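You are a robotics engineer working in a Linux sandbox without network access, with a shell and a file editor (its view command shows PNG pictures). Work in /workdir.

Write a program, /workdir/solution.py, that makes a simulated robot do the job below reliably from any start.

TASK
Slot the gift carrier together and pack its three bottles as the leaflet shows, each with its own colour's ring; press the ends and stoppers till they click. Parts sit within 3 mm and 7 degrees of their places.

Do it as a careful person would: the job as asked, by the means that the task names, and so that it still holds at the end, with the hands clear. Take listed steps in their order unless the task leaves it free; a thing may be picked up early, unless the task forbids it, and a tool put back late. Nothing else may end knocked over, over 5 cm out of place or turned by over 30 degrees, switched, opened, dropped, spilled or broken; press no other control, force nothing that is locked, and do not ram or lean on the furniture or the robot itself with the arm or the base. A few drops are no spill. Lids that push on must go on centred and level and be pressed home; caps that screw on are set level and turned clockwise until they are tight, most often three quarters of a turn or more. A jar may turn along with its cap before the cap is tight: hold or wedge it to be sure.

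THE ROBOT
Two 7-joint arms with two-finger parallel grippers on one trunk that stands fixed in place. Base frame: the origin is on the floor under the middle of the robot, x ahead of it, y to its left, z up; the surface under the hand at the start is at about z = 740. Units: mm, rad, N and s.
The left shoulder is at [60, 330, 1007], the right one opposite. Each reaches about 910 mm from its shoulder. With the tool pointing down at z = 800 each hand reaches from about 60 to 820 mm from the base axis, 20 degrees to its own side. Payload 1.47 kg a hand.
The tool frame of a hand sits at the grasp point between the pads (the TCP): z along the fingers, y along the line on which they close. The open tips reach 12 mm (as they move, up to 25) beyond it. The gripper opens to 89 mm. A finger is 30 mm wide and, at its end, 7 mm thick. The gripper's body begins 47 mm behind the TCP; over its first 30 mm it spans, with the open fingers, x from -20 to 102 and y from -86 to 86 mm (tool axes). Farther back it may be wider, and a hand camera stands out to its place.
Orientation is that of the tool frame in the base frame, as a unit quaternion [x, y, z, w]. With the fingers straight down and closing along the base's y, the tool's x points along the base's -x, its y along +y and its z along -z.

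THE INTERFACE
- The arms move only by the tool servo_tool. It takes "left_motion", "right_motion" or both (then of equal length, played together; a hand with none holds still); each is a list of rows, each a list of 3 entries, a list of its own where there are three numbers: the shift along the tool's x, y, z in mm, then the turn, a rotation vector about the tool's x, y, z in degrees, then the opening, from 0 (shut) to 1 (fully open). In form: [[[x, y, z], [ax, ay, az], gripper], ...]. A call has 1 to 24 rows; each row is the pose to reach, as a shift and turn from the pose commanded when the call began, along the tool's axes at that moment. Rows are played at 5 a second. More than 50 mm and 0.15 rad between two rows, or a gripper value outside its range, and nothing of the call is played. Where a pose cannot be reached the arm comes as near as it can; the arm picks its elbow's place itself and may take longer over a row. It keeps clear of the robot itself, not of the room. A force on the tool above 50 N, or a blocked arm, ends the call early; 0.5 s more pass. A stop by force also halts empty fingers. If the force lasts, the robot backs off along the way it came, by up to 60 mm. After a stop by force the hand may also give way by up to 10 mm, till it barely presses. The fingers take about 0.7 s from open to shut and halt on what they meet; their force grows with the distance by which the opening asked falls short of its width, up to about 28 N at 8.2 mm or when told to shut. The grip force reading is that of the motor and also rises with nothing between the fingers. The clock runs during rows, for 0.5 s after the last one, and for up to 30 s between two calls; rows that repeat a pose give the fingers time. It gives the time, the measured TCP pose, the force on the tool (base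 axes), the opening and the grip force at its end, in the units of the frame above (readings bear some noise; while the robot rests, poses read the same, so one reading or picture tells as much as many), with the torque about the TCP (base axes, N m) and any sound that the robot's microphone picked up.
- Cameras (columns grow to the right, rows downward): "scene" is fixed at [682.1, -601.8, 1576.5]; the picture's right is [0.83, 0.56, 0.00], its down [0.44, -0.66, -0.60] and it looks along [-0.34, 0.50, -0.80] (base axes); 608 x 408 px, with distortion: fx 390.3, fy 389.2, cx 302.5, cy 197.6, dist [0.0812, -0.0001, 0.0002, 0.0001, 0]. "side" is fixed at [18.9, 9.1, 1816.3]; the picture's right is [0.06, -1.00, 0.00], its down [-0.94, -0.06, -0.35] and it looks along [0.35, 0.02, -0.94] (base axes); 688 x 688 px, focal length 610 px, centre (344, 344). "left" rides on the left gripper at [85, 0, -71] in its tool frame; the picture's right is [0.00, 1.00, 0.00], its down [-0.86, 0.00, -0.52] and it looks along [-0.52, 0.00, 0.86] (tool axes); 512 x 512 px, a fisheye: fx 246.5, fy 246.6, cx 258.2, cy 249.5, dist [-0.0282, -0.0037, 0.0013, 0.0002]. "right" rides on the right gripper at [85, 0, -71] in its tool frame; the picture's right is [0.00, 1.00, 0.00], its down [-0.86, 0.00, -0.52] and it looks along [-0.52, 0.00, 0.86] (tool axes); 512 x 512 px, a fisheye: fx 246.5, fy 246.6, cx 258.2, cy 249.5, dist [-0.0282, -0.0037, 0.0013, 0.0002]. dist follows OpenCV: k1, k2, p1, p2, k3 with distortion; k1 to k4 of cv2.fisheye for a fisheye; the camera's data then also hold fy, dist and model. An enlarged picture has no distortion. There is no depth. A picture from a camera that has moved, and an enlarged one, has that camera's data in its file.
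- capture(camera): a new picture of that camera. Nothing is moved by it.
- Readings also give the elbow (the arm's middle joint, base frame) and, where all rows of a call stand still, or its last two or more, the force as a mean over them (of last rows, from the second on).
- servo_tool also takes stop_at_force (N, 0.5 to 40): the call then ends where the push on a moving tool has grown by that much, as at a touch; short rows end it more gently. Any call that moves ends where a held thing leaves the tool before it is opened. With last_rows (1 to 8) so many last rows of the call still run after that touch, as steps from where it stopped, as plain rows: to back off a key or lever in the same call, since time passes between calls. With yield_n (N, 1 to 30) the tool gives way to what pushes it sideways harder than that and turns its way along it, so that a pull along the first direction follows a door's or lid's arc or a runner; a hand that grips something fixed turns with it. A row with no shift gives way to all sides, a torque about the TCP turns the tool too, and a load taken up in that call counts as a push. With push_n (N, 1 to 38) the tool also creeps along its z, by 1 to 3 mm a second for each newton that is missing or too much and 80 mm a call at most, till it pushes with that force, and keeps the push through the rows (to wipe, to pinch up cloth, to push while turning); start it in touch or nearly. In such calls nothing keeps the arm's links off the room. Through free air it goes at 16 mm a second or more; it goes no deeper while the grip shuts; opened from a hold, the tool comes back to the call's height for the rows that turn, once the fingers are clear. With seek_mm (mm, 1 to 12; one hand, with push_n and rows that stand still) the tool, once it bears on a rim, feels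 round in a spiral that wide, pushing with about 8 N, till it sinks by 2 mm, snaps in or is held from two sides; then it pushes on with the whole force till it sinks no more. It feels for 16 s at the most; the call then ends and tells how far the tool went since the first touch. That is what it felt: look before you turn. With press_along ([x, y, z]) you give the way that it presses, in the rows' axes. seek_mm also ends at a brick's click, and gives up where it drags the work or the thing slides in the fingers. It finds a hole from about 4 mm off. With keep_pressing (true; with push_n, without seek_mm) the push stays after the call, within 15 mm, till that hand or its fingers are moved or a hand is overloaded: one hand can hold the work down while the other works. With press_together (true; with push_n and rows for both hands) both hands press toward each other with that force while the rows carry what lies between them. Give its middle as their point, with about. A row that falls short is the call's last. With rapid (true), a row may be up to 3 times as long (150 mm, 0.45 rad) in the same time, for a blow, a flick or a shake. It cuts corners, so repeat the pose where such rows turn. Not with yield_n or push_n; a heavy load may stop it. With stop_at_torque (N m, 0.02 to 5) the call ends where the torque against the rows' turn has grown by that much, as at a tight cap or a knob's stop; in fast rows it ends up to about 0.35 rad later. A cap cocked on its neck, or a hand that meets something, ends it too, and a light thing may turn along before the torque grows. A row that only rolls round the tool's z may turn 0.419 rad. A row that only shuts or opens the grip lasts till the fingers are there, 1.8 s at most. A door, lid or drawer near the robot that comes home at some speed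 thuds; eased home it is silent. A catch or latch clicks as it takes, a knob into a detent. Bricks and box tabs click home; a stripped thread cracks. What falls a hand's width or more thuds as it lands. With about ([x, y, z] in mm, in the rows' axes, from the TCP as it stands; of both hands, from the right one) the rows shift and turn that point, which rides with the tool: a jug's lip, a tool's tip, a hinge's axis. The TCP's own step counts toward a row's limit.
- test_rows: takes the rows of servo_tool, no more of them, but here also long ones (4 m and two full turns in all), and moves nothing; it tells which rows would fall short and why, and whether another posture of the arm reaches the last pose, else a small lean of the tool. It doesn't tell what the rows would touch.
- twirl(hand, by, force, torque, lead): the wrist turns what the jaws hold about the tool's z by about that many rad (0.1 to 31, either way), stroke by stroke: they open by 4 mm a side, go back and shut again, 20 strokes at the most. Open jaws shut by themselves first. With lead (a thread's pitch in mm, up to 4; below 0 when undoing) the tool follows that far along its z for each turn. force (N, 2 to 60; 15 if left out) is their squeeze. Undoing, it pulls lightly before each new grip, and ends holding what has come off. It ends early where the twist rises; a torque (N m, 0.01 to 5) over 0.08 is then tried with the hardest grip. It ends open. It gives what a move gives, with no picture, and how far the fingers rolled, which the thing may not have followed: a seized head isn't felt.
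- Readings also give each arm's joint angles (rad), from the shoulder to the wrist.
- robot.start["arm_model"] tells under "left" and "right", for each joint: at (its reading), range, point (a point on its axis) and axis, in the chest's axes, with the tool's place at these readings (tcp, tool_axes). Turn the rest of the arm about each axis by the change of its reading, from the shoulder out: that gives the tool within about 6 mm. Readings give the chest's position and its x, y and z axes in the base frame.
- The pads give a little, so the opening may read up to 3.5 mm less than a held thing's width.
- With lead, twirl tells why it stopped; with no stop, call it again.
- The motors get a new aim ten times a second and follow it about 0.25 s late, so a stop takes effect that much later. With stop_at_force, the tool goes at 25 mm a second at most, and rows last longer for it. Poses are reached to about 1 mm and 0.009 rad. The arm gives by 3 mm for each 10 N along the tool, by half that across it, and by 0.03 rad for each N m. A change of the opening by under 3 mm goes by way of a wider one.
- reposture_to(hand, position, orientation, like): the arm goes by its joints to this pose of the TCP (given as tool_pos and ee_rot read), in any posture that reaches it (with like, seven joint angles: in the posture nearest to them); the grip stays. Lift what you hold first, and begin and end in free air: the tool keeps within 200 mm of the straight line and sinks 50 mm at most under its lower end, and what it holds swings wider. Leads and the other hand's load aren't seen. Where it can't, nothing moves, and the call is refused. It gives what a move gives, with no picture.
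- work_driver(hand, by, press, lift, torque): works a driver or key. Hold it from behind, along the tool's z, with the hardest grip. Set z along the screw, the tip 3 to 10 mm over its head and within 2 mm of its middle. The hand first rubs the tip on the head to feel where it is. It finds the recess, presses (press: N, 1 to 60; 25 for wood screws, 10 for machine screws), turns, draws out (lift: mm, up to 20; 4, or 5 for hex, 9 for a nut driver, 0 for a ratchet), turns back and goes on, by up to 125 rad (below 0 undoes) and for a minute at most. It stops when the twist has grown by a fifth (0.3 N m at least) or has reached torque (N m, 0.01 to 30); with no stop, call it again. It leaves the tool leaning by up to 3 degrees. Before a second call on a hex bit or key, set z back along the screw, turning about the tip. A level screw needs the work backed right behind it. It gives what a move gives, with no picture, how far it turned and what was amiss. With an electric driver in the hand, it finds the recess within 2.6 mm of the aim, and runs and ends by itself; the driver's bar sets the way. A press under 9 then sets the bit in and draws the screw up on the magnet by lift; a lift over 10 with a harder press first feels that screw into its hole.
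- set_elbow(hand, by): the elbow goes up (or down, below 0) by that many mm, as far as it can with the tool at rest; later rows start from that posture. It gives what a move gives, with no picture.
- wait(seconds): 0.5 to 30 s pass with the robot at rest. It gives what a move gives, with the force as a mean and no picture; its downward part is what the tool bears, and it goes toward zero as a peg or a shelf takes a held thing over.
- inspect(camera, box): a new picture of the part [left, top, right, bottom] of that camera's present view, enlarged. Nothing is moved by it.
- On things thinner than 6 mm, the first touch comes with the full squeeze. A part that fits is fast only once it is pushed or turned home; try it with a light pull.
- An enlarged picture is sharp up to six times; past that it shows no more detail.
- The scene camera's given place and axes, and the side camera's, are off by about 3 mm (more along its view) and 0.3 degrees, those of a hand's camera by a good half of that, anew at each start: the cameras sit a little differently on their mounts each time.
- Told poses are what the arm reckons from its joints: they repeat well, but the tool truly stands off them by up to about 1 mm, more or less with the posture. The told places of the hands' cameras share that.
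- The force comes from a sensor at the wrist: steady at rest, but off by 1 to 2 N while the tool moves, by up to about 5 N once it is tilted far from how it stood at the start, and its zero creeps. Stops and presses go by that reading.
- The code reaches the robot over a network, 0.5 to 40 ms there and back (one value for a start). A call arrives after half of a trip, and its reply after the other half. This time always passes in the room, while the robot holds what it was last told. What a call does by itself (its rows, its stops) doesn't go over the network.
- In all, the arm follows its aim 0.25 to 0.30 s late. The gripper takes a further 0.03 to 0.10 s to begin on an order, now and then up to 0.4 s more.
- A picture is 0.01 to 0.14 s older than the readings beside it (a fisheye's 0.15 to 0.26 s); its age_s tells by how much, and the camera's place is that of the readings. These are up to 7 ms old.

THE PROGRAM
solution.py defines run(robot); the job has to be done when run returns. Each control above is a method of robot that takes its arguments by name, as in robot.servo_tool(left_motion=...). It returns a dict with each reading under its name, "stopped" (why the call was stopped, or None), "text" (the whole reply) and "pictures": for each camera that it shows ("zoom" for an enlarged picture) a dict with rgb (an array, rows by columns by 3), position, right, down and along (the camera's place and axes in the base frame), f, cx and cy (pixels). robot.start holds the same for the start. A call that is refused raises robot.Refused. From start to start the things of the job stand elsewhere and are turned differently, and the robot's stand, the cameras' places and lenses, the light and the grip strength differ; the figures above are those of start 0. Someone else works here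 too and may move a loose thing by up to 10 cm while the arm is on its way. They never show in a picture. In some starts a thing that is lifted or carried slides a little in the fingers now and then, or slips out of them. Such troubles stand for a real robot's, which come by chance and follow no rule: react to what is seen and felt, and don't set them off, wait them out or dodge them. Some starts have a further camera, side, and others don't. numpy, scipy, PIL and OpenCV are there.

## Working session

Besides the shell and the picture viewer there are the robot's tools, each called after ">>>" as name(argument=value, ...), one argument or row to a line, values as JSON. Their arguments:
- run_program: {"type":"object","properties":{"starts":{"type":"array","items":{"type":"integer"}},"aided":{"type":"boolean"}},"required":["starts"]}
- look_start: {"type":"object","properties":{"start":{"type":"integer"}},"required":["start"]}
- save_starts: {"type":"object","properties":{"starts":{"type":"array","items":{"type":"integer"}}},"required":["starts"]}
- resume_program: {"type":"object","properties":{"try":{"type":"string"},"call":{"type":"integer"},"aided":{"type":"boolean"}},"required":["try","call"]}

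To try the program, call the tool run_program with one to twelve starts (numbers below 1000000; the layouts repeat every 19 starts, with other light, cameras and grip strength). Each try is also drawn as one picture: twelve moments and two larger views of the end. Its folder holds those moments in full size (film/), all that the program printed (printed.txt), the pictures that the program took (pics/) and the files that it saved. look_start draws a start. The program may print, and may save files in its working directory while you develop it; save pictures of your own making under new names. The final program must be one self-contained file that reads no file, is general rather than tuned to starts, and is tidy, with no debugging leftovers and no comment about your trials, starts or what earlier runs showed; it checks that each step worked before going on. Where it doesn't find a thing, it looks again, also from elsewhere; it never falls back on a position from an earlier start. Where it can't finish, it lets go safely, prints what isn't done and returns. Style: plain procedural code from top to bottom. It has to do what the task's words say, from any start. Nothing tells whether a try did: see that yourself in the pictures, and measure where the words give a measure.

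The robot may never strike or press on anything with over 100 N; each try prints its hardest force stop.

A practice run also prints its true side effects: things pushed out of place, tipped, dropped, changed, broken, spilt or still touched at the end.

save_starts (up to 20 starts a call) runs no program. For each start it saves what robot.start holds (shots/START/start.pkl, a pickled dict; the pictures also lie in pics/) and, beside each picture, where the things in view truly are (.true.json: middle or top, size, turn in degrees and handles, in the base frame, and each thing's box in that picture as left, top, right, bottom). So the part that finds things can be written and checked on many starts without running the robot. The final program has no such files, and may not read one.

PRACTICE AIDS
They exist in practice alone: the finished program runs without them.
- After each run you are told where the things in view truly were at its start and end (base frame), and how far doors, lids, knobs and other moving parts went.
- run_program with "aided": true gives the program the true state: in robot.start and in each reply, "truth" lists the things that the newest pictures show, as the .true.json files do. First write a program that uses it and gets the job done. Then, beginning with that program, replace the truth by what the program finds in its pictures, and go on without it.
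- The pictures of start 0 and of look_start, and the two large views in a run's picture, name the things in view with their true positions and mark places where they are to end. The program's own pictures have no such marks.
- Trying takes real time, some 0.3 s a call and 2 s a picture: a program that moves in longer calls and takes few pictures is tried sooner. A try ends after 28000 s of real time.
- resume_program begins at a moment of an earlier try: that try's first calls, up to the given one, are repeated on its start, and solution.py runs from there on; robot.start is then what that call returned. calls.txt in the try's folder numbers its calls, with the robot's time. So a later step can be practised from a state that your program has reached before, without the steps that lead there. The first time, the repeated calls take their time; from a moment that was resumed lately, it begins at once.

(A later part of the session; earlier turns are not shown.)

```bash
cd /workdir && cat src/e_move.py && cat dev/hooks.py && cat lg.sh dev/sm.sh dev/ed.py
```

```text
# ---------------------------------------------------------------- moving
# The cell is a dict of all that is known: the robot, its last reply, the things and each hand's state.

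WIDEST = 88.8


def call(cell, control, **arguments):
    reply = getattr(cell["robot"], control)(**arguments)
    cell["reply"].update(reply)
    return reply


def tool_pose(cell, hand):
    pose = shift(*cell["reply"][hand + "_tool_pos"])
    pose[:3, :3] = Rotation.from_quat(cell["reply"][hand + "_ee_rot"]).as_matrix()
    return pose


def grip_width(cell, hand):
    return cell["reply"][hand + "_grip_width"]


def holds_width(cell, hand, width):
    return -3.8 < grip_width(cell, hand) - width < 2.5


def still_held(cell, hand):
    return holds_width(cell, hand, cell["held"][hand]["width"])


def follow_hand(cell, hand):
    held = cell["held"][hand]
    if held:
        held["pose"] = tool_pose(cell, hand) @ inverse(held["grip"])


def play(cell, hand, poses, **limits):
    """Sends the poses as rows; True if the tool got to the last one."""
    opening = float(np.clip(cell["opening"][hand] / WIDEST, 0, 1))
    for first in range(0, len(poses), 24):
        back, batch = inverse(cell["aim"][hand]), poses[first:first + 24]
        rows = [[six[:3].tolist(), six[3:].tolist(), opening] for six in (untwist(back @ pose) for pose in batch)]
        reply = call(cell, "servo_tool", **{hand + "_motion": rows}, **limits)
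        cell["clicked"] |= "snap" in reply["text"] or "click" in reply["text"]
        follow_hand(cell, hand)
        lag = untwist(inverse(batch[-1]) @ tool_pose(cell, hand))
        logcall(cell, hand, rows, limits, lag)  #dev
        if reply["stopped"] or "push_n" in limits or np.linalg.norm(lag[:3]) > 12 or np.linalg.norm(lag[3:]) > 4:
            cell["aim"][hand] = tool_pose(cell, hand)
            return False
        at_rest = first + 24 >= len(poses) and not limits
        cell["aim"][hand] = batch[-1] @ twist(0.25 * at_rest * lag)
    return True


def along_path(start, waypoints, stride):
    """Evenly spaced poses from the start through the waypoints."""
    corners = [start] + list(waypoints)
    steps = [untwist(inverse(first) @ second) for first, second in zip(corners, corners[1:])]
    marks = np.cumsum([0] + [max(np.linalg.norm(step[:3]) / stride, np.linalg.norm(step[3:]) / 7.5, 1e-6)
                             for step in steps])
    poses = []
    for mark in np.linspace(0, marks[-1], int(marks[-1]) + 2)[1:]:
        index = min(np.searchsorted(marks, mark), len(steps)) - 1
        poses.append(corners[index] @ twist(steps[index] * (mark - marks[index]) / (marks[index + 1] - marks[index])))
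    return poses


def move(cell, hand, *waypoints, stride=25.0, rest=1, **limits):
    poses = along_path(cell["aim"][hand], waypoints, stride)
    return play(cell, hand, poses + poses[-1:] * rest, **limits)


def set_fingers(cell, hand, opening):
    cell["opening"][hand] = opening
    play(cell, hand, [cell["aim"][hand]] * 4)


def riding_points(cell, hand):
    held = cell["held"][hand]
    if held:
        return loaded_points(held)
    return hand_points(round(grip_width(cell, hand) / 10) * 10.0, round(cell["opening"][hand] / 10) * 10.0)[::2]


def raise_elbow(cell, hand):
    sag = arm_joints(hand, tool_pose(cell, hand))[1][2] - cell["reply"][hand + "_elbow"][2]
    if sag > 15:
        call(cell, "set_elbow", hand=hand, by=float(sag))
        log('   elbow', hand, round(sag), cell["reply"][hand + "_elbow"])  #dev


def fly(cell, hand, goal, descend=True):
    """Takes the hand up, over everything and down to the goal; True if it got there."""
    maps = room_maps(cell)
    for _ in range(2):
        roll = OUTWARD[hand] * np.degrees(cell["reply"][hand + "_joint angles"][6])
        poses = route(maps, hand, cell["aim"][hand], goal, riding_points(cell, hand), roll)
        if not poses:
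            log('   NO ROUTE', hand, goal[:3, 3])  #dev
            return False
        rise = along_path(cell["aim"][hand], poses[:1], 35.0)
        if poses[0][2, 3] > cell["aim"][hand][2, 3] + 3:
            rise += rise[-1:]
        over = along_path(poses[0], poses[1:], 40.0)
        there = poses[-1][2, 3] < goal[2, 3] + 5
        if play(cell, hand, rise + over + [goal if there else poses[-1]] * 2):
            raise_elbow(cell, hand)
            return there or not descend or move(cell, hand, goal, rest=2)
        if cell["held"][hand] and not still_held(cell, hand):
            break
        raise_elbow(cell, hand)
    return False


def park(cell, hand):
    aside = min(cell["table"][3] - 215, 430) if hand == "left" else -450
    if not cell["parked"][hand]:
        cell["parked"][hand] = fly(cell, hand, tool_over((340, aside, 1130), 0))


def travel(cell, hand, goal, descend=True):
    park(cell, HANDS[hand == "left"])
    cell["parked"][hand] = False
    return fly(cell, hand, goal, descend)


# ---------------------------------------------------------------- looking

MOUNT = shift(85, 0, -71.2) @ turn(y=-31.17) @ turn(z=90)
WIDE_BOX = [116, 110, 396, 390]


def view_of(cell, hand, picture):
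    tool = tool_pose(cell, hand)
    view = {"rgb": picture["rgb"].astype(np.float32), "hand": hand, "tool": tool, "pose": tool @ cell["mount"][hand],
            "focal": np.array([picture["f"], picture.get("fy", picture["f"])]), "table": cell["tint"].get(hand),
            "centre": np.array([picture["cx"], picture["cy"]]), "dist": picture.get("dist", [0, 0]),
            "model": picture.get("model"), "clear": np.ones(picture["rgb"].shape[:2], bool)}
    keepview(view, grip_width(cell, hand))  #dev
    gripper = np.delete(hand_solids(grip_width(cell, hand)), [3, 4, 5], 0)
    return mask_out(view, gripper, tool, 0.3 if hand in cell["trued"] else 2.5)


def look(cell, hand, points=None):
    """An enlarged picture from the hand's camera: of the points, or else of all before it."""
    box_ = WIDE_BOX
    if points is not None:
        lens = dict(cell["lens"][hand], pose=tool_pose(cell, hand) @ cell["mount"][hand])
        pixels = np.clip(project(lens, points), 60, 450)
        middle, half = (pixels.min(0) + pixels.max(0)) / 2, np.clip(np.ptp(pixels, axis=0).max() / 2 + 10, 45, 150)
        middle = np.clip(middle, 60 + half, 450 - half)
        box_ = [int(value) for value in (*(middle - half), *(middle + half))]
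    return view_of(cell, hand, call(cell, "inspect", camera=hand, box=box_)["pictures"]["zoom"])


def around(point, radius):
    return point + radius * np.r_[np.eye(3)[:2], -np.eye(3)[:2]]


def outline_of(thing):
    return carry(thing["pose"], LOADS[thing["kind"]])


def look_down_at(cell, x, y, heading=0.0):
    hand = "left" if y > 0 else "right"
    camera = tool_over((0, 0, 0), heading, 31)
    goal = shift(*(np.array([max(x, 420), y, 1210]) - carry(camera, MOUNT[:3, 3]))) @ camera
    while arm_joints(hand, goal)[2] < 30 and goal[0, 3] > 440:
        goal = shift(-15, 0.02 * (SHOULDER[hand][1] - y)) @ goal
    cell["opening"][hand] = WIDEST
    return [look(cell, hand)] if travel(cell, hand, goal) else []


def true_camera(cell, hand, floor):
    """Finds how the camera really sits on the hand, from pictures of the floor taken all round."""
    offset = (floor["pose"][:3, 3] - SHOULDER[hand]) * [1, 1, 0]
    spot = SHOULDER[hand] + unit(offset) * min(np.linalg.norm(offset), 600)
    maps, views, cell["opening"][hand] = room_maps(cell), [], WIDEST
    for roll in (115, 0, -115):
        high = tool_over((*spot[:2], 1060), bearing_from(hand, spot) + roll)
        low = at_height(high, max(830, height_needed(maps, hand, high, hand_points(WIDEST))))
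        if travel(cell, hand, high):
            views.append(look(cell, hand, outline_of(floor)))
            if low[2, 3] < 1010 and move(cell, hand, low, stride=40.0, rest=2):
                views.append(look(cell, hand, outline_of(floor)))
    if len(views) > 2:
        others = [thing for thing in cell["things"] if thing is not floor]
        seen = dict(floor, base=TABLE)
        measure([seen], views, others, (4, 4, 0.5, 0.1, 0.1, 1.5))
        cell["mount"][hand] = true_mount(cell["mount"][hand], views, [seen], others)
        cell["trued"].append(hand)
        log('  mount', hand, untwist(inverse(MOUNT) @ cell["mount"][hand]), at(seen), [round(v["tool"][2, 3]) for v in views])  #dev
    return views


def search_table(cell, views, only=None, lost=False):
    """Finds what is missing in the views, and looks from further places while anything still is."""
    near, _, right, left = cell["table"]
    for depth, heading, columns in ((None, 0, 0), (280, 0, 4), (130, 35, 5), (420, -35, 5)):
        for y in np.linspace(left - 270, right + 190, columns):
            views += look_down_at(cell, near + depth, y, heading)
        views[:] = [dict(view, pose=view["tool"] @ cell["mount"][view["hand"]]) for view in views]
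        if views:
            find_things(views, cell["table"], cell["things"], only, lost or columns > 0)
        if not [lack for lack in missing_from(cell["things"]) if only in (None, lack[0])]:
            return True
    return False


def survey(cell):
    """Learns where the table and the things are, and how the cameras sit."""
    wide = []
    for hand in HANDS:
        move(cell, hand, at_height(cell["aim"][hand], max(cell["aim"][hand][2, 3], 1060)))
    for hand in HANDS:
        fly(cell, hand, tool_over((400, OUTWARD[hand] * 215, 1105), 0, 31))
        wide.append(view_of(cell, hand, call(cell, "capture", camera=hand)["pictures"][hand]))
        cell["lens"][hand] = wide[-1]
        wide[-1]["table"] = cell["tint"][hand] = table_colour(wide[-1:])
    near, _, right, left = cell["table"] = table_extent(wide)
    log('table', cell["table"], cell["tint"])  #dev
    views = []
    columns = np.linspace(left - 290, right + 210, 4)
    for column, depth in ((0, 120), (0, 380), (1, 380), (1, 120), (3, 120), (3, 380), (2, 380), (2, 120)):
        views += look_down_at(cell, near + depth, columns[column])
    for hand in HANDS:
        own = [view for view in views + wide if view["hand"] == hand]
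        cell["tint"][hand] = table_colour(own)
        for view in own:
            view["table"] = cell["tint"][hand]
    find_things(views, cell["table"], cell["things"])
    if not missing_from(cell["things"]) or search_table(cell, views, "floor"):
        tall = [lack for lack in missing_from(cell["things"]) if lack[0] in ("end", "bottle")]
        cell["unseen"] = 965.0 if tall else 800.0
        for hand in HANDS[::-1]:
            views += true_camera(cell, hand, of_kind(cell["things"], "floor")[0])
    cell["things"], cell["unseen"] = of_kind(cell["things"], "leaflet"), 965.0
    complete = search_table(cell, views)
    cell["unseen"] = TABLE
    log('world', [(t["kind"], at(t)) for t in cell["things"] if t["kind"] not in ROUND])  #dev
    return complete


def new_cell(robot):
    cell = {"robot": robot, "reply": dict(robot.start), "things": [], "unseen": 1000.0, "clicked": False, "trued": [],
            "lens": {}, "tint": {}, "mount": dict.fromkeys(HANDS, MOUNT), "held": dict.fromkeys(HANDS),
            "opening": dict.fromkeys(HANDS, 0.0), "parked": dict.fromkeys(HANDS, False),
            "steps": carrier_steps(), "rearranged": True, "clearings": 0}
    cell["aim"] = {hand: tool_pose(cell, hand) for hand in HANDS}
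    cell["table"] = np.array([200.0, 890.0, -750.0, max(530.0, cell["aim"]["left"][1, 3] + 125)])
    return cell
import time, pickle
np.set_printoptions(suppress=True, precision=2, linewidth=250)
LOG = open('log.txt', 'w'); VIEWS = []; T0 = time.time(); NCALL = [0]
def log(*a): print(*a, file=LOG, flush=True)
def at(t):
    p = t['pose']; lean = np.degrees(np.arccos(min(1, p[2, 2])))
    return f"({p[0,3]:.1f},{p[1,3]:.1f},{p[2,3]:.1f}" + ('' if t['kind'] in ROUND else f",{yaw_of(p):.1f}") + (f",L{lean:.1f})" if lean > .3 else ')')
def logcall(cell, h, rows, limits, lag):
    r = cell['reply']; x = [l[:110] for l in r['text'].split('\n') if l and not l.startswith(('left_', 'right_', 'chest', 'clock', 'left joints', 'right joints'))]
    log(f"    . {r['clock']:.0f} {h[0]} n{len(rows)}", *[f'{k[-5:]}={v}' for k, v in limits.items()], np.array(r[h + '_tool_pos']), 'lag', lag.round(1), 'F', np.array(r[h + '_force']), 'w', r[h + '_grip_width'], 'g', r[h + '_grip_force'], *(['!'] + x if x else []))
def keepview(v, w):
    VIEWS.append(dict({k: v[k] for k in ('hand', 'tool', 'pose', 'focal', 'centre', 'dist', 'model', 'table')}, w=w)); v['n'] = len(VIEWS) - 1
    pickle.dump(VIEWS, open('views.pkl', 'wb'))
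def shot(cell, v, tag=''):
    VIEWS[v['n']]['things'] = [dict(t) for t in cell['things']]; VIEWS[v['n']]['tag'] = tag; VIEWS[v['n']]['table'] = v['table']
    pickle.dump(VIEWS, open('views.pkl', 'wb'))
def told(cell, t):
    L = [u for u in cell['reply'].get('truth', []) if u['name'].endswith(t['kind'])]
    if not L: return ''
    m = middle_of(t)[0]; u = min(L, key=lambda u: np.linalg.norm(m - u['centre']))
    return 'err ' + str((m - u['centre']).round(1)) + (f" tilt {u['tilt']}" if u['tilt'] else '')
def devheld(cell, hand):
    t = cell['held'][hand]; look(cell, hand, outline_of(t)); e = told(cell, t)
    if e and abs(float(e.split('[')[1].split(']')[0].split()[2])) > 2.5: log('LIFTED', t['kind'], e, cell['reply'][hand + '_grip_force'])
def brief(p):
    g = p['grip']; s = f"{p['hand']} tilt {np.degrees(np.arctan2(g[0,2], -g[2,2])):.0f} at {carry(g, (0,0,finger_reach(p['width']))).round(0)} turn {p['turn']} open {p['opening']} drop {p.get('drop')} cost {p['cost']:.1f}"
    return s + (f" HELPER {brief(p['helper'])} shown {p['helper']['shown'][:3,3].round(0)}" if 'helper' in p else '')
_find_kind = find_kind; _new_cell = new_cell; CELL = []; FINDS = []
def new_cell(robot):
    CELL.append(_new_cell(robot)); return CELL[0]
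def find_kind(views, kind, colour, area, things, count, lost):
    r = _find_kind(views, kind, colour, area, things, count, lost)
    if lost:
        c = CELL[0]; T = [u for u in c['reply'].get('truth', []) if u['name'].endswith(kind) and (kind != 'bottle' or colour in u['name'])]
        log('FOUND', kind, [at(t) + told(c, t) for t in r], 'truth', [(np.round(u['centre']).tolist(), u['yaw'], u['tilt']) for u in T])
        FINDS.append(dict(views=[v['n'] for v in views], kind=kind, colour=colour, area=area, things=[dict(t) for t in things], count=count, truth=T, mount=dict(c['mount'])))
        pickle.dump(FINDS, open('finds.pkl', 'wb'))
    return r
#!/bin/bash
# lg.sh START [all]  : newest log of that start
d=$(ls -d /workdir/runs/*_start$1 | tail -1)
if [ -z "$2" ]; then grep -v '^    \. [^!]*$' $d/log.txt | grep -v '^  find\|^world' | sed 's/ lag \[[^]]*\]//; s/stopped in row.*/STOP/; s/  */ /g' | tr -d "'" | cut -c1-200; else sed 's/stopped in row.*/STOP/; s/  */ /g' $d/log.txt | tr -d "'"| cut -c1-220; fi
#!/bin/bash
# sm.sh START... : only the unusual lines of the newest log
for s in "$@"; do echo "== $s"; /workdir/lg.sh $s | python3 -c "
import sys,re
step=''
for l in sys.stdin:
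    l=l.rstrip(); p=False
    if l.startswith('STEP'):
        key=l.split(']')[0]; p=key==step.split(']')[0]; step=l; shown=False
        if p: print('AGAIN',l); shown=True
        continue
    m=re.search(r'met ([\d.]+) share ([\d.]+)',l)
    if l.startswith(' see'):
        if 'floor 19' in l or 'floor 1 ' in l and 'peg' in step: break
        p=(0<float(m[1])<.7) or (float(m[1])==0 and 'bottle 1' not in l) or 0<float(m[2])<.4
    elif l.startswith(' held'):
        a=[[float(x) for x in g.split()] for g in re.findall(r'\[([^\]]*)\]',l)]; p=max(a[0])<.7 or max(map(abs,a[1]))>1.6
    elif l.startswith(' feel'): p=not l.startswith(' feel [0. 0.]')
    elif l.startswith(' home?'): p=float(l.split()[1])>(12.7 if 'peg' in step else 21 if 'ring' in step else 1.5) or ('False' in l and ('end' in step or 'stopper' in step))
    elif l.startswith(' . '): p='heard: snap' not in l and not ('STOP' in l and ('force=1' in l or 'force=3.0' in l))
    elif l.startswith((' bar to',' elbow','table',' mount')): p=False
    else: p=True
    if p:
        if step and not shown: print(step); shown=True
        print(l)
"; done
import re
def sub(f,a,b,n=1):
    s=open('/workdir/src/'+f).read(); assert s.count(a)>=1,(f,a); assert n!=1 or s.count(a)==1,(f,a,s.count(a)); open('/workdir/src/'+f,'w').write(s.replace(a,b))
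def fn(f,name,new):
    s=open('/workdir/src/'+f).read(); m=re.search(r'^def '+name+r'\(.*?(?=^\S|\Z)',s[0:],re.S|re.M)
    i=s.index('def '+name+'('); j=re.search(r'\n\n\n|\n*\Z',s[i:]).start()+i
    open('/workdir/src/'+f,'w').write(s[:i]+new.strip('\n')+s[j:] if new.strip() else s[:i]+s[j:].lstrip('\n'))
```

```bash
cd /workdir && sed -n 1,140p src/a_shapes.py
```

```text
"""Slots the gift carrier together and packs it in the leaflet's order.

Poses are 4 x 4 matrices in the base frame; lengths are in mm, angles in degrees.
A thing is a dict with its kind, colour, pose and state. Its frame lies at the middle
of its underside, with x along its length and z up.
"""
from functools import lru_cache
from itertools import product

import cv2
import numpy as np
from numpy.linalg import inv as inverse
from scipy import fft
from scipy.ndimage import gaussian_filter
from scipy.spatial.transform import Rotation

TABLE = 740.0
TRAY_FLOOR = 746.0
UP = np.array([0.0, 0.0, 1.0])
HANDS = ("left", "right")
SHOULDER = {"left": np.array([60.0, 330.0, 1007.0]), "right": np.array([60.0, -330.0, 1007.0])}
OUTWARD = {"left": 1.0, "right": -1.0}
BOTTLE_ORDER = ("red", "yellow", "blue")


# ---------------------------------------------------------------- poses

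def shift(x=0.0, y=0.0, z=0.0):
    pose = np.eye(4)
    pose[:3, 3] = x, y, z
    return pose


def turn(x=0.0, y=0.0, z=0.0):
    pose = np.eye(4)
    pose[:3, :3] = Rotation.from_rotvec(np.radians([x, y, z])).as_matrix()
    return pose


def twist(six):
    return shift(*six[:3]) @ turn(*six[3:])


def untwist(pose):
    return np.r_[pose[:3, 3], Rotation.from_matrix(pose[:3, :3]).as_rotvec(degrees=True)]


def carry(pose, points):
    return np.asarray(points, float) @ pose[:3, :3].T + pose[:3, 3]


def standing(x, y, z, yaw=0.0):
    return shift(x, y, z) @ turn(z=yaw)


def yaw_of(pose):
    return np.degrees(np.arctan2(pose[1, 0], pose[0, 0]))


def wrap(angle, period=360.0):
    return (angle + period / 2) % period - period / 2


def unit(vectors):
    return vectors / (np.linalg.norm(vectors, axis=-1, keepdims=True) + 1e-12)


def spaced(low, high, gap):
    return np.linspace(low, high, int(np.ceil(abs(high - low) / gap)) + 1)


# ---------------------------------------------------------------- shapes
# An edge sample is a row: point, tangent, the normals of its two faces, and 1 where the
# surface has the thing's own colour. A solid is a row: middle, half sizes, 1 if round.

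def box(x0, x1, y0, y1, z0, z1):
    return [(x0 + x1) / 2, (y0 + y1) / 2, (z0 + z1) / 2, abs(x1 - x0) / 2, abs(y1 - y0) / 2, abs(z1 - z0) / 2, 0]


def post(radius, z0, z1, x=0.0, y=0.0):
    return [x, y, (z0 + z1) / 2, radius, radius, (z1 - z0) / 2, 1]


def line_edge(start, stop, first, second, gap):
    start, stop = np.array(start, float), np.array(stop, float)
    count = max(1, round(np.linalg.norm(stop - start) / gap))
    return [np.r_[start + (stop - start) * (i + 0.5) / count, unit(stop - start), first, second, 1]
            for i in range(count)]


def prism_edges(outlines, low, high, gap):
    """Edges of outlines in the xy plane drawn out along z; holes run clockwise."""
    rows = []
    for outline in outlines:
        corners = np.array(outline, float)
        runs = unit(np.roll(corners, -1, 0) - corners)
        normals = np.c_[runs[:, 1], -runs[:, 0], np.zeros(len(runs))]
        for i, corner in enumerate(corners):
            following = corners[(i + 1) % len(corners)]
            rows += line_edge([*corner, high], [*following, high], UP, normals[i], gap)
            rows += line_edge([*corner, low], [*following, low], -UP, normals[i], gap)
            if normals[i] @ normals[i - 1] < 0.8:
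                rows += line_edge([*corner, low], [*corner, high], normals[i], normals[i - 1], gap)
    return np.array(rows)


def mirrored(half):
    return half + [(-x, y) for x, y in half[::-1]]


def oblong(x, y, half_x, half_y):
    return [(x + half_x, y - half_y), (x + half_x, y + half_y), (x - half_x, y + half_y), (x - half_x, y - half_y)]


def round_hole(x, radius):
    return [(x + radius * np.cos(a), -radius * np.sin(a)) for a in np.arange(12) * np.pi / 6]


def plate(outlines, thickness, blocks):
    """An upright plate: outlines and blocks (x0, x1, z0, z1) are given in its xz plane."""
    edges = prism_edges(outlines, -thickness / 2, thickness / 2, 3.0)
    edges[:, :12] = (edges[:, :12].reshape(-1, 3) @ turn(x=90)[:3, :3].T).reshape(-1, 12)
    solids = [box(x0, x1, -thickness / 2, thickness / 2, z0, z1) for x0, x1, z0, z1 in blocks]
    return {"edges": edges, "solids": np.array(solids), "barrels": [], "patches": edges[:, :3] * [1, 0.4, 1]}


def slab(outlines, height, solids, gap=3.0):
    edges = prism_edges(outlines, 0.0, height, gap)
    return {"edges": edges, "solids": np.array(solids), "barrels": [],
            "patches": edges[edges[:, 2] == height, :3] * [0.97, 0.6, 1]}


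def lathe(profile, solids, gap):
    """A round thing; the profile lists radius, height, and 1 where the next stretch has the own colour."""
    rows, barrels, patches = [], [], []
    runs = unit(np.diff(np.array(profile, float)[:, :2], axis=0))
    for i in range(1, len(profile) - 1):
        radius, height, own = profile[i]
        count = max(16, round(2 * np.pi * radius / gap))
        for angle in np.arange(count) * 2 * np.pi / count:
```

```bash
cd /workdir && sed -n 140,328p src/a_shapes.py
```

```text
        for angle in np.arange(count) * 2 * np.pi / count:
            out = np.array([np.cos(angle), np.sin(angle), 0.0])
            normals = [run[1] * out - run[0] * UP for run in runs[i - 1:i + 1]]
            rows.append(np.r_[radius * out + height * UP, np.cross(UP, out), normals[0], normals[1],
                              own * profile[i - 1][2]])
            if own:
                patches.append((radius + profile[i + 1][0]) / 2 * out + (height + profile[i + 1][1]) / 2 * UP)
        if profile[i + 1][0] == radius and profile[i + 1][1] > height:
            barrels += [(radius, z, own) for z in spaced(height, profile[i + 1][1], gap)[1:-1]]
    return {"edges": np.array(rows), "solids": np.array(solids), "barrels": barrels, "patches": np.array(patches)}


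def tray(fittings):
    walls = [box(-148, 148, -129, 129, 0, 6), box(143, 148, -129, 129, 0, 47), box(-148, -143, -129, 129, 0, 12),
             box(-148, 148, 124, 129, 0, 12), box(-148, 148, -129, -124, 0, 12)]
    return slab([oblong(0, 0, 148, 129)], 10.0, walls + fittings, 6.0)


def finger_reach(width):
    return np.sqrt(55.0 ** 2 - (width / 2 - 9) ** 2) - 30


def hand_solids(width):
    """The gripper and its camera as boxes in the tool frame."""
    tip, pad, knuckle = finger_reach(width), width / 2, 52.5 + 0.4 * width
    solids = [box(-23, 23, -52, 52, -47, -80), box(-29, 29, -52, 52, -80, -110), box(-35, 35, -52, 52, -110, -145),
              box(-56, -30, -17, 17, -82, -120), box(72, 105, -24, 24, -66, -110), box(30, 100, -16, 16, -105, -135)]
    for side in (1, -1):
        solids += [box(-15.5, 15.5, side * pad, side * (pad + 7), tip - 10, tip),
                   box(-15.5, 15.5, side * pad, side * (pad + 14), tip - 39, tip - 10)]
        for part in (0.2, 0.5, 0.8):
            outer = pad + 14 + (knuckle - pad - 14) * (part + 0.2)
            low = tip - 31 + (-9 - tip) * (part - 0.15) / 0.65
            solids.append(box(-18, 18, side * pad, side * outer, -70, low))
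    return np.array(solids)


SHAPES = {
    "floor": slab([oblong(0, 0, 112, 46), oblong(94.5, 0, 5, 22.5)[::-1], oblong(-94.5, 0, 5, 22.5)[::-1]], 16.0,
                  [box(-112, 112, -46, 46, 0, 16)]),
    "end": plate([mirrored([(22, 0), (22, 11), (46, 11), (46, 64.5), (42, 68.5), (36.5, 68.5), (34.5, 64.5),
                            (34.5, 43.5), (27.5, 43.5), (27.5, 64.5), (25.5, 68.5), (22, 68.5), (22, 205),
                            (13, 214)]), oblong(0, 193, 8.5, 6.7)[::-1]], 9.0,
                 [(-22, 22, 0, 186.3), (-46, 46, 11, 43.5), (34.5, 46, 11, 67), (-46, -34.5, 11, 67),
                  (-27.5, 27.5, 11, 67), (8.5, 22, 186, 207), (-22, -8.5, 186, 207), (-15, 15, 199.7, 214)]),
    "side": plate([mirrored([(87.5, 0), (89.5, 4), (89.5, 25), (99.5, 25), (99.5, 4), (101.5, 0), (112, 0),
                             (112, 46), (108, 50), (36.85, 50), (34.85, 46), (34.85, 30), (27.65, 30),
                             (27.65, 46), (25.65, 50)])], 6.0,
                  [(-89.5, 89.5, 0, 30), (99.5, 112, 0, 47), (-112, -99.5, 0, 47), (34.85, 109, 25, 50),
                   (-109, -34.85, 25, 50), (-27.65, 27.65, 25, 50)]),
    "divider": plate([mirrored([(25.5, 0), (27.5, 4), (27.5, 20), (34.5, 20), (34.5, 4), (36.5, 0), (44, 0),
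                                (44, 48), (40, 52)])], 6.0,
                     [(-27.5, 27.5, 0, 20), (34.5, 44, 0, 20), (-44, -34.5, 0, 20), (-44, 44, 20, 49),
                      (-41, 41, 20, 52)]),
    "bar": slab([mirrored([(116, -8), (120, -6), (120, 6), (116, 8)]), round_hole(106.6, 3.5),
                 round_hole(-106.6, 3.5)], 12.0, [box(-119, 119, -8, 8, 0, 12)]),
    "bottle": lathe([(0, 0, 0), (27, 2, 0), (27, 13, 1), (27, 65, 0), (27, 71, 1), (27, 94, 0), (12.5, 112, 0),
                     (13, 122, 1), (13, 136, 0), (13, 149.5, 0), (0, 150, 0)],
                    [post(27, 0, 96), post(19, 96, 105), post(13, 96, 150)], 3.0),
    "ring": lathe([(15, 0, 0), (23, 0, 0), (23, 12, 0), (21.2, 12, 1), (16.8, 12, 0), (15, 12, 0), (15, 0, 0)],
                  [post(23, 0, 12)], 2.0),
    "stopper": lathe([(0, 0, 0), (8.8, 2, 0), (8.8, 12, 1), (14, 12, 1), (14, 23.5, 1), (11.8, 26, 1), (0, 26, 1)],
                     [post(8.8, 0, 12), post(14, 12, 24.5)], 1.5),
    "peg": lathe([(0, 0, 0), (3, 1, 0), (3, 18, 1), (6.5, 18, 1), (6.5, 32.5, 1), (5, 34, 1), (0, 34, 1)],
                 [post(3, 0, 18), post(6.5, 18, 33)], 1.2),
    "parts tray": tray([post(7.5, 6, 18, x, -102) for x in (55, 105)]
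                       + [box(-36, -8, y - 5, y + 5, 6, 26) for y in (-71, 71)]
                       + [box(x - 8, x + 8, -60, 60, 6, 18) for x in (-76, -121)]
                       + [box(49, 109, y - 9, y + 9, 6, 16) for y in (100, 52, 4, -42)]),
    "bottle tray": tray([post(13, 6, 16, -95, y) for y in (-80, 0, 80)]),
    "leaflet": slab([oblong(148.5, 0, 148.5, 210)], 2.0, [box(0, 297, -210, 210, -1, 2)], 10.0),
    "hand": {"solids": np.vstack([hand_solids(54.0), box(-15.5, 15.5, -27, 27, -47, 25), post(48, -330, -145)])},
}
LEAFLET_LEAN = turn(y=-59)
# How each kind lies when it has fallen over: always with its y axis up.
LIES = {kind: shift(z=rest) @ turn(x=90) @ shift(z=-middle)
        for kind, rest, middle in (("end", 4.5, 107), ("side", 3, 25), ("divider", 3, 26), ("bar", 8, 6),
                                   ("bottle", 27, 53), ("stopper", 14, 19), ("peg", 6.5, 26))}


def surface_points(solids, gap):
    points = []
    for solid in solids:
        grid = np.stack(np.meshgrid(*[spaced(-half, half, gap) for half in solid[3:6]]), -1).reshape(-1, 3)
        grid = grid[(np.abs(grid) > solid[3:6] - 1e-6).any(1)]
        if solid[6]:
            grid[:, :2] = unit(grid[:, :2]) * np.abs(grid[:, :2]).max(1, keepdims=True)
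        points.append(grid + solid[:3])
    return np.concatenate(points)


def new_thing(kind, colour, pose):
    return {"kind": kind, "colour": colour, "pose": pose, "state": "loose", "seat": np.eye(4)}


def fallen(thing):
    return thing["pose"][2, 2] < 0.8


def up_of(thing):
    return thing["pose"][:3, 1 if fallen(thing) else 2]


def name_of(thing):
    return f"{thing['colour']} {thing['kind']}" if thing["kind"] in ("bottle", "ring") else thing["kind"]


def middle_of(thing):
    solids = SHAPES[thing["kind"]]["solids"]
    low, high = (solids[:, :3] - solids[:, 3:6]).min(0), (solids[:, :3] + solids[:, 3:6]).max(0)
    return carry(thing["pose"], (low + high) / 2), np.linalg.norm(high - low) / 2


# ---------------------------------------------------------------- cameras

def project(view, points):
    x, y, z = ((points - view["pose"][:3, 3]) @ view["pose"][:3, :3]).T
    k = view["dist"]
    if view["model"] == "fisheye":
        radius = np.hypot(x, y) + 1e-9
        angle = np.arctan2(radius, z)
        scale = angle * np.polyval([k[3], k[2], k[1], k[0], 1], angle ** 2) / radius
        scale = np.where(angle < 1.0, scale, 1e3)
    else:
        depth = np.maximum(z, 1e-3)
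        square = np.minimum((x * x + y * y) / depth ** 2, 2.0)
        scale = (1 + k[0] * square + k[1] * square ** 2) / depth
    return np.c_[x * scale, y * scale] * view["focal"] + view["centre"]


def in_picture(view, pixels, border=3):
    rows, columns = view["rgb"].shape[:2]
    return ((pixels >= border) & (pixels <= [columns - 1 - border, rows - 1 - border])).all(-1)


def hidden_by(solids, pose, eye, points, grow):
    """Which of the points the solids hide from the eye."""
    back = inverse(pose)
    starts = carry(back, points)
    rays = carry(back, eye) - starts
    rays[np.abs(rays) < 1e-6] = 1e-6
    offsets = starts[:, None] - solids[:, :3]
    halves = np.maximum(solids[:, 3:6] + grow, 0.1)
    near, far = (-halves - offsets) / rays[:, None], (halves - offsets) / rays[:, None]
    enter, leave = np.minimum(near, far).max(2), np.maximum(near, far).min(2)
    if solids[:, 6].any():
        flat = (rays[:, :2] ** 2).sum(1)[:, None]
        closest = -(offsets[..., :2] * rays[:, None, :2]).sum(2) / flat
        square = closest ** 2 - ((offsets[..., :2] ** 2).sum(2) - halves[:, 0] ** 2) / flat
        span = np.where(solids[:, 6] > 0, np.sign(square) * np.sqrt(np.abs(square)), np.inf)
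        enter, leave = np.maximum(enter, closest - span), np.minimum(leave, closest + span)
    return ((enter < leave) & (leave > 0) & (enter < 1)).any(1)


def clear_at(view, pixels):
    spots = np.clip(np.round(pixels).astype(int), 0, np.array(view["clear"].shape[::-1]) - 1)
    return in_picture(view, pixels) & view["clear"][spots[..., 1], spots[..., 0]]


def rows_in_sight(rows, thing, view, others):
    """Those rows whose first three columns are a point of the thing that the view shows."""
    rows, eye = rows[clear_at(view, project(view, rows[:, :3]))], view["pose"][:3, 3]
    middle, size = middle_of(thing)
    for other in [other for other in others if other is not thing] + [thing] * (thing["kind"] != "ring"):
        centre, radius = middle_of(other)
        along = np.clip((centre - middle) @ (eye - middle) / ((eye - middle) @ (eye - middle)), 0, 1)
        if len(rows) and np.linalg.norm(middle + along * (eye - middle) - centre) < size + radius:
            grow = -0.8 if other is thing else 0.6
            rows = rows[~hidden_by(SHAPES[other["kind"]]["solids"], other["pose"], eye, rows[:, :3], grow)]
    return rows


def edge_samples(thing, view, others):
    """The thing's edges that the view shows: points, tangents, and where its outline has it inside."""
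    shape, pose, eye = SHAPES[thing["kind"]], thing["pose"], view["pose"][:3, 3]
    edges, local_eye = shape["edges"], carry(inverse(pose), view["pose"][:3, 3])
    sight = unit(local_eye - edges[:, :3])
    facing = np.c_[(sight * edges[:, 6:9]).sum(1), (sight * edges[:, 9:12]).sum(1)]
    inward = np.where(facing.min(1, keepdims=True) < 0.03, -unit(edges[:, 6:9] + edges[:, 9:12]), 0.0)
    rows = np.c_[edges[:, :6], inward, edges[:, 12]][facing.max(1) > 0.03]
    bearing, distance = np.arctan2(local_eye[1], local_eye[0]), np.hypot(*local_eye[:2])
    for radius, height, own in shape["barrels"]:
        if distance > 1.3 * radius:
            for angle in bearing + np.array([1, -1]) * np.arccos(radius / distance):
                out = np.array([np.cos(angle), np.sin(angle), 0.0])
                rows = np.vstack([rows, np.r_[radius * out + height * UP, UP, -out, own]])
    rows = np.c_[carry(pose, rows[:, :3]), rows[:, 3:6] @ pose[:3, :3].T, rows[:, 6:9] @ pose[:3, :3].T, rows[:, 9]]
    rows = rows[np.abs((unit(eye - rows[:, :3]) * rows[:, 3:6]).sum(1)) < 0.97]
    return rows_in_sight(rows, thing, view, others)
```

```bash
cd /workdir && for s in 46 39 49 50 53 41 2; do d=runs/028_start$s; echo "== $s"; grep -E '^STEP|home\?' $d/log.txt | awk '/^STEP/{printf "\n%s%s:", $2=="dark"?"":"", $3} /home/{printf " %s%s", $2, ($3=="True"?"c":"")}' | tr '\n' ' '; echo; done
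```

```text
== 46
 end: 0.4c end: 0.5c side: 0.2 side: -0.2 divider: -0.2 divider: -0.2 bottle: -1.3 bottle: -1.3 bottle: -0.5 ring: 4.4 ring: 4.3 ring: 3.9 stopper: -0.5c stopper: 0.4c stopper: -0.1c bar: bar: bar: peg: 11.1 peg: 11.5
== 39
 end: 0.8c end: 0.1c side: 0.4 side: 0.6 divider: 0.3 divider: divider: 1.2 bottle: -0.9 bottle: -0.8 bottle: -1.5 ring: 5.6 ring: 4.5 ring: 4.1 stopper: -1.6c stopper: -0.7c stopper: stopper: -0.4c bar: peg: 11.3 peg: 11.2
== 49
 end: 0.2c end: 0.5c side: -0.2 side: -0.2 divider: 0.5 divider: 0.6 bottle: -1.0 bottle: -1.2 bottle: -0.5 ring: 23.8 17.9 24.5 24.7 ring: 4.9 ring: 4.4 ring: 5.0 stopper: -0.9c stopper: 0.1c stopper: -0.0c bar: peg: 11.2 peg: 11.8
== 50
 end: 0.6c end: 0.6c side: 0.7 side: -0.3 divider: 0.3 divider: 0.4 bottle: -1.4 bottle: -1.6 bottle: -0.6 ring: 4.8 ring: 5.5 ring: 5.4 stopper: 0.0c stopper: 0.7c stopper: -0.3c bar: peg: 12.0 peg: 11.4
== 53
 end: 0.6c end: 0.8c side: 0.5 side: 0.9 divider: 0.8 divider: 1.0 bottle: 66.1 65.4 65.1 64.7 bottle: -2.6 bottle: -1.9 bottle: -0.6 ring: 17.8 23.1 23.5 25.3 ring: 22.8 16.9 21.9 21.8 ring: 20.1 5.0 ring: 5.5 ring: 4.7 stopper: -0.6c stopper: -0.8c stopper: 1.2c bar: peg: 11.9 peg: 12.2
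== 41
 end: 1.1c end: 0.4c side: -0.1 side: 0.0 divider: 0.9 divider: 0.8 bottle: -0.5 bottle: -1.8 bottle: -1.9 ring: 5.2 ring: 5.0 ring: 4.8 stopper: -0.5c stopper: -0.6c stopper: 1.0c bar: peg: 11.5 peg: 10.9
== 2
 end: 0.0c end: 0.6c side: 0.8 side: 21.3 0.2 divider: 0.4 divider: 0.5 bottle: -1.4 bottle: -0.9 bottle: -0.3 ring: 4.8 ring: ring: 5.4 ring: 5.5 stopper: 0.6c stopper: -0.5c stopper: stopper: -0.2c bar: peg: 11.3 peg: 11.8
```

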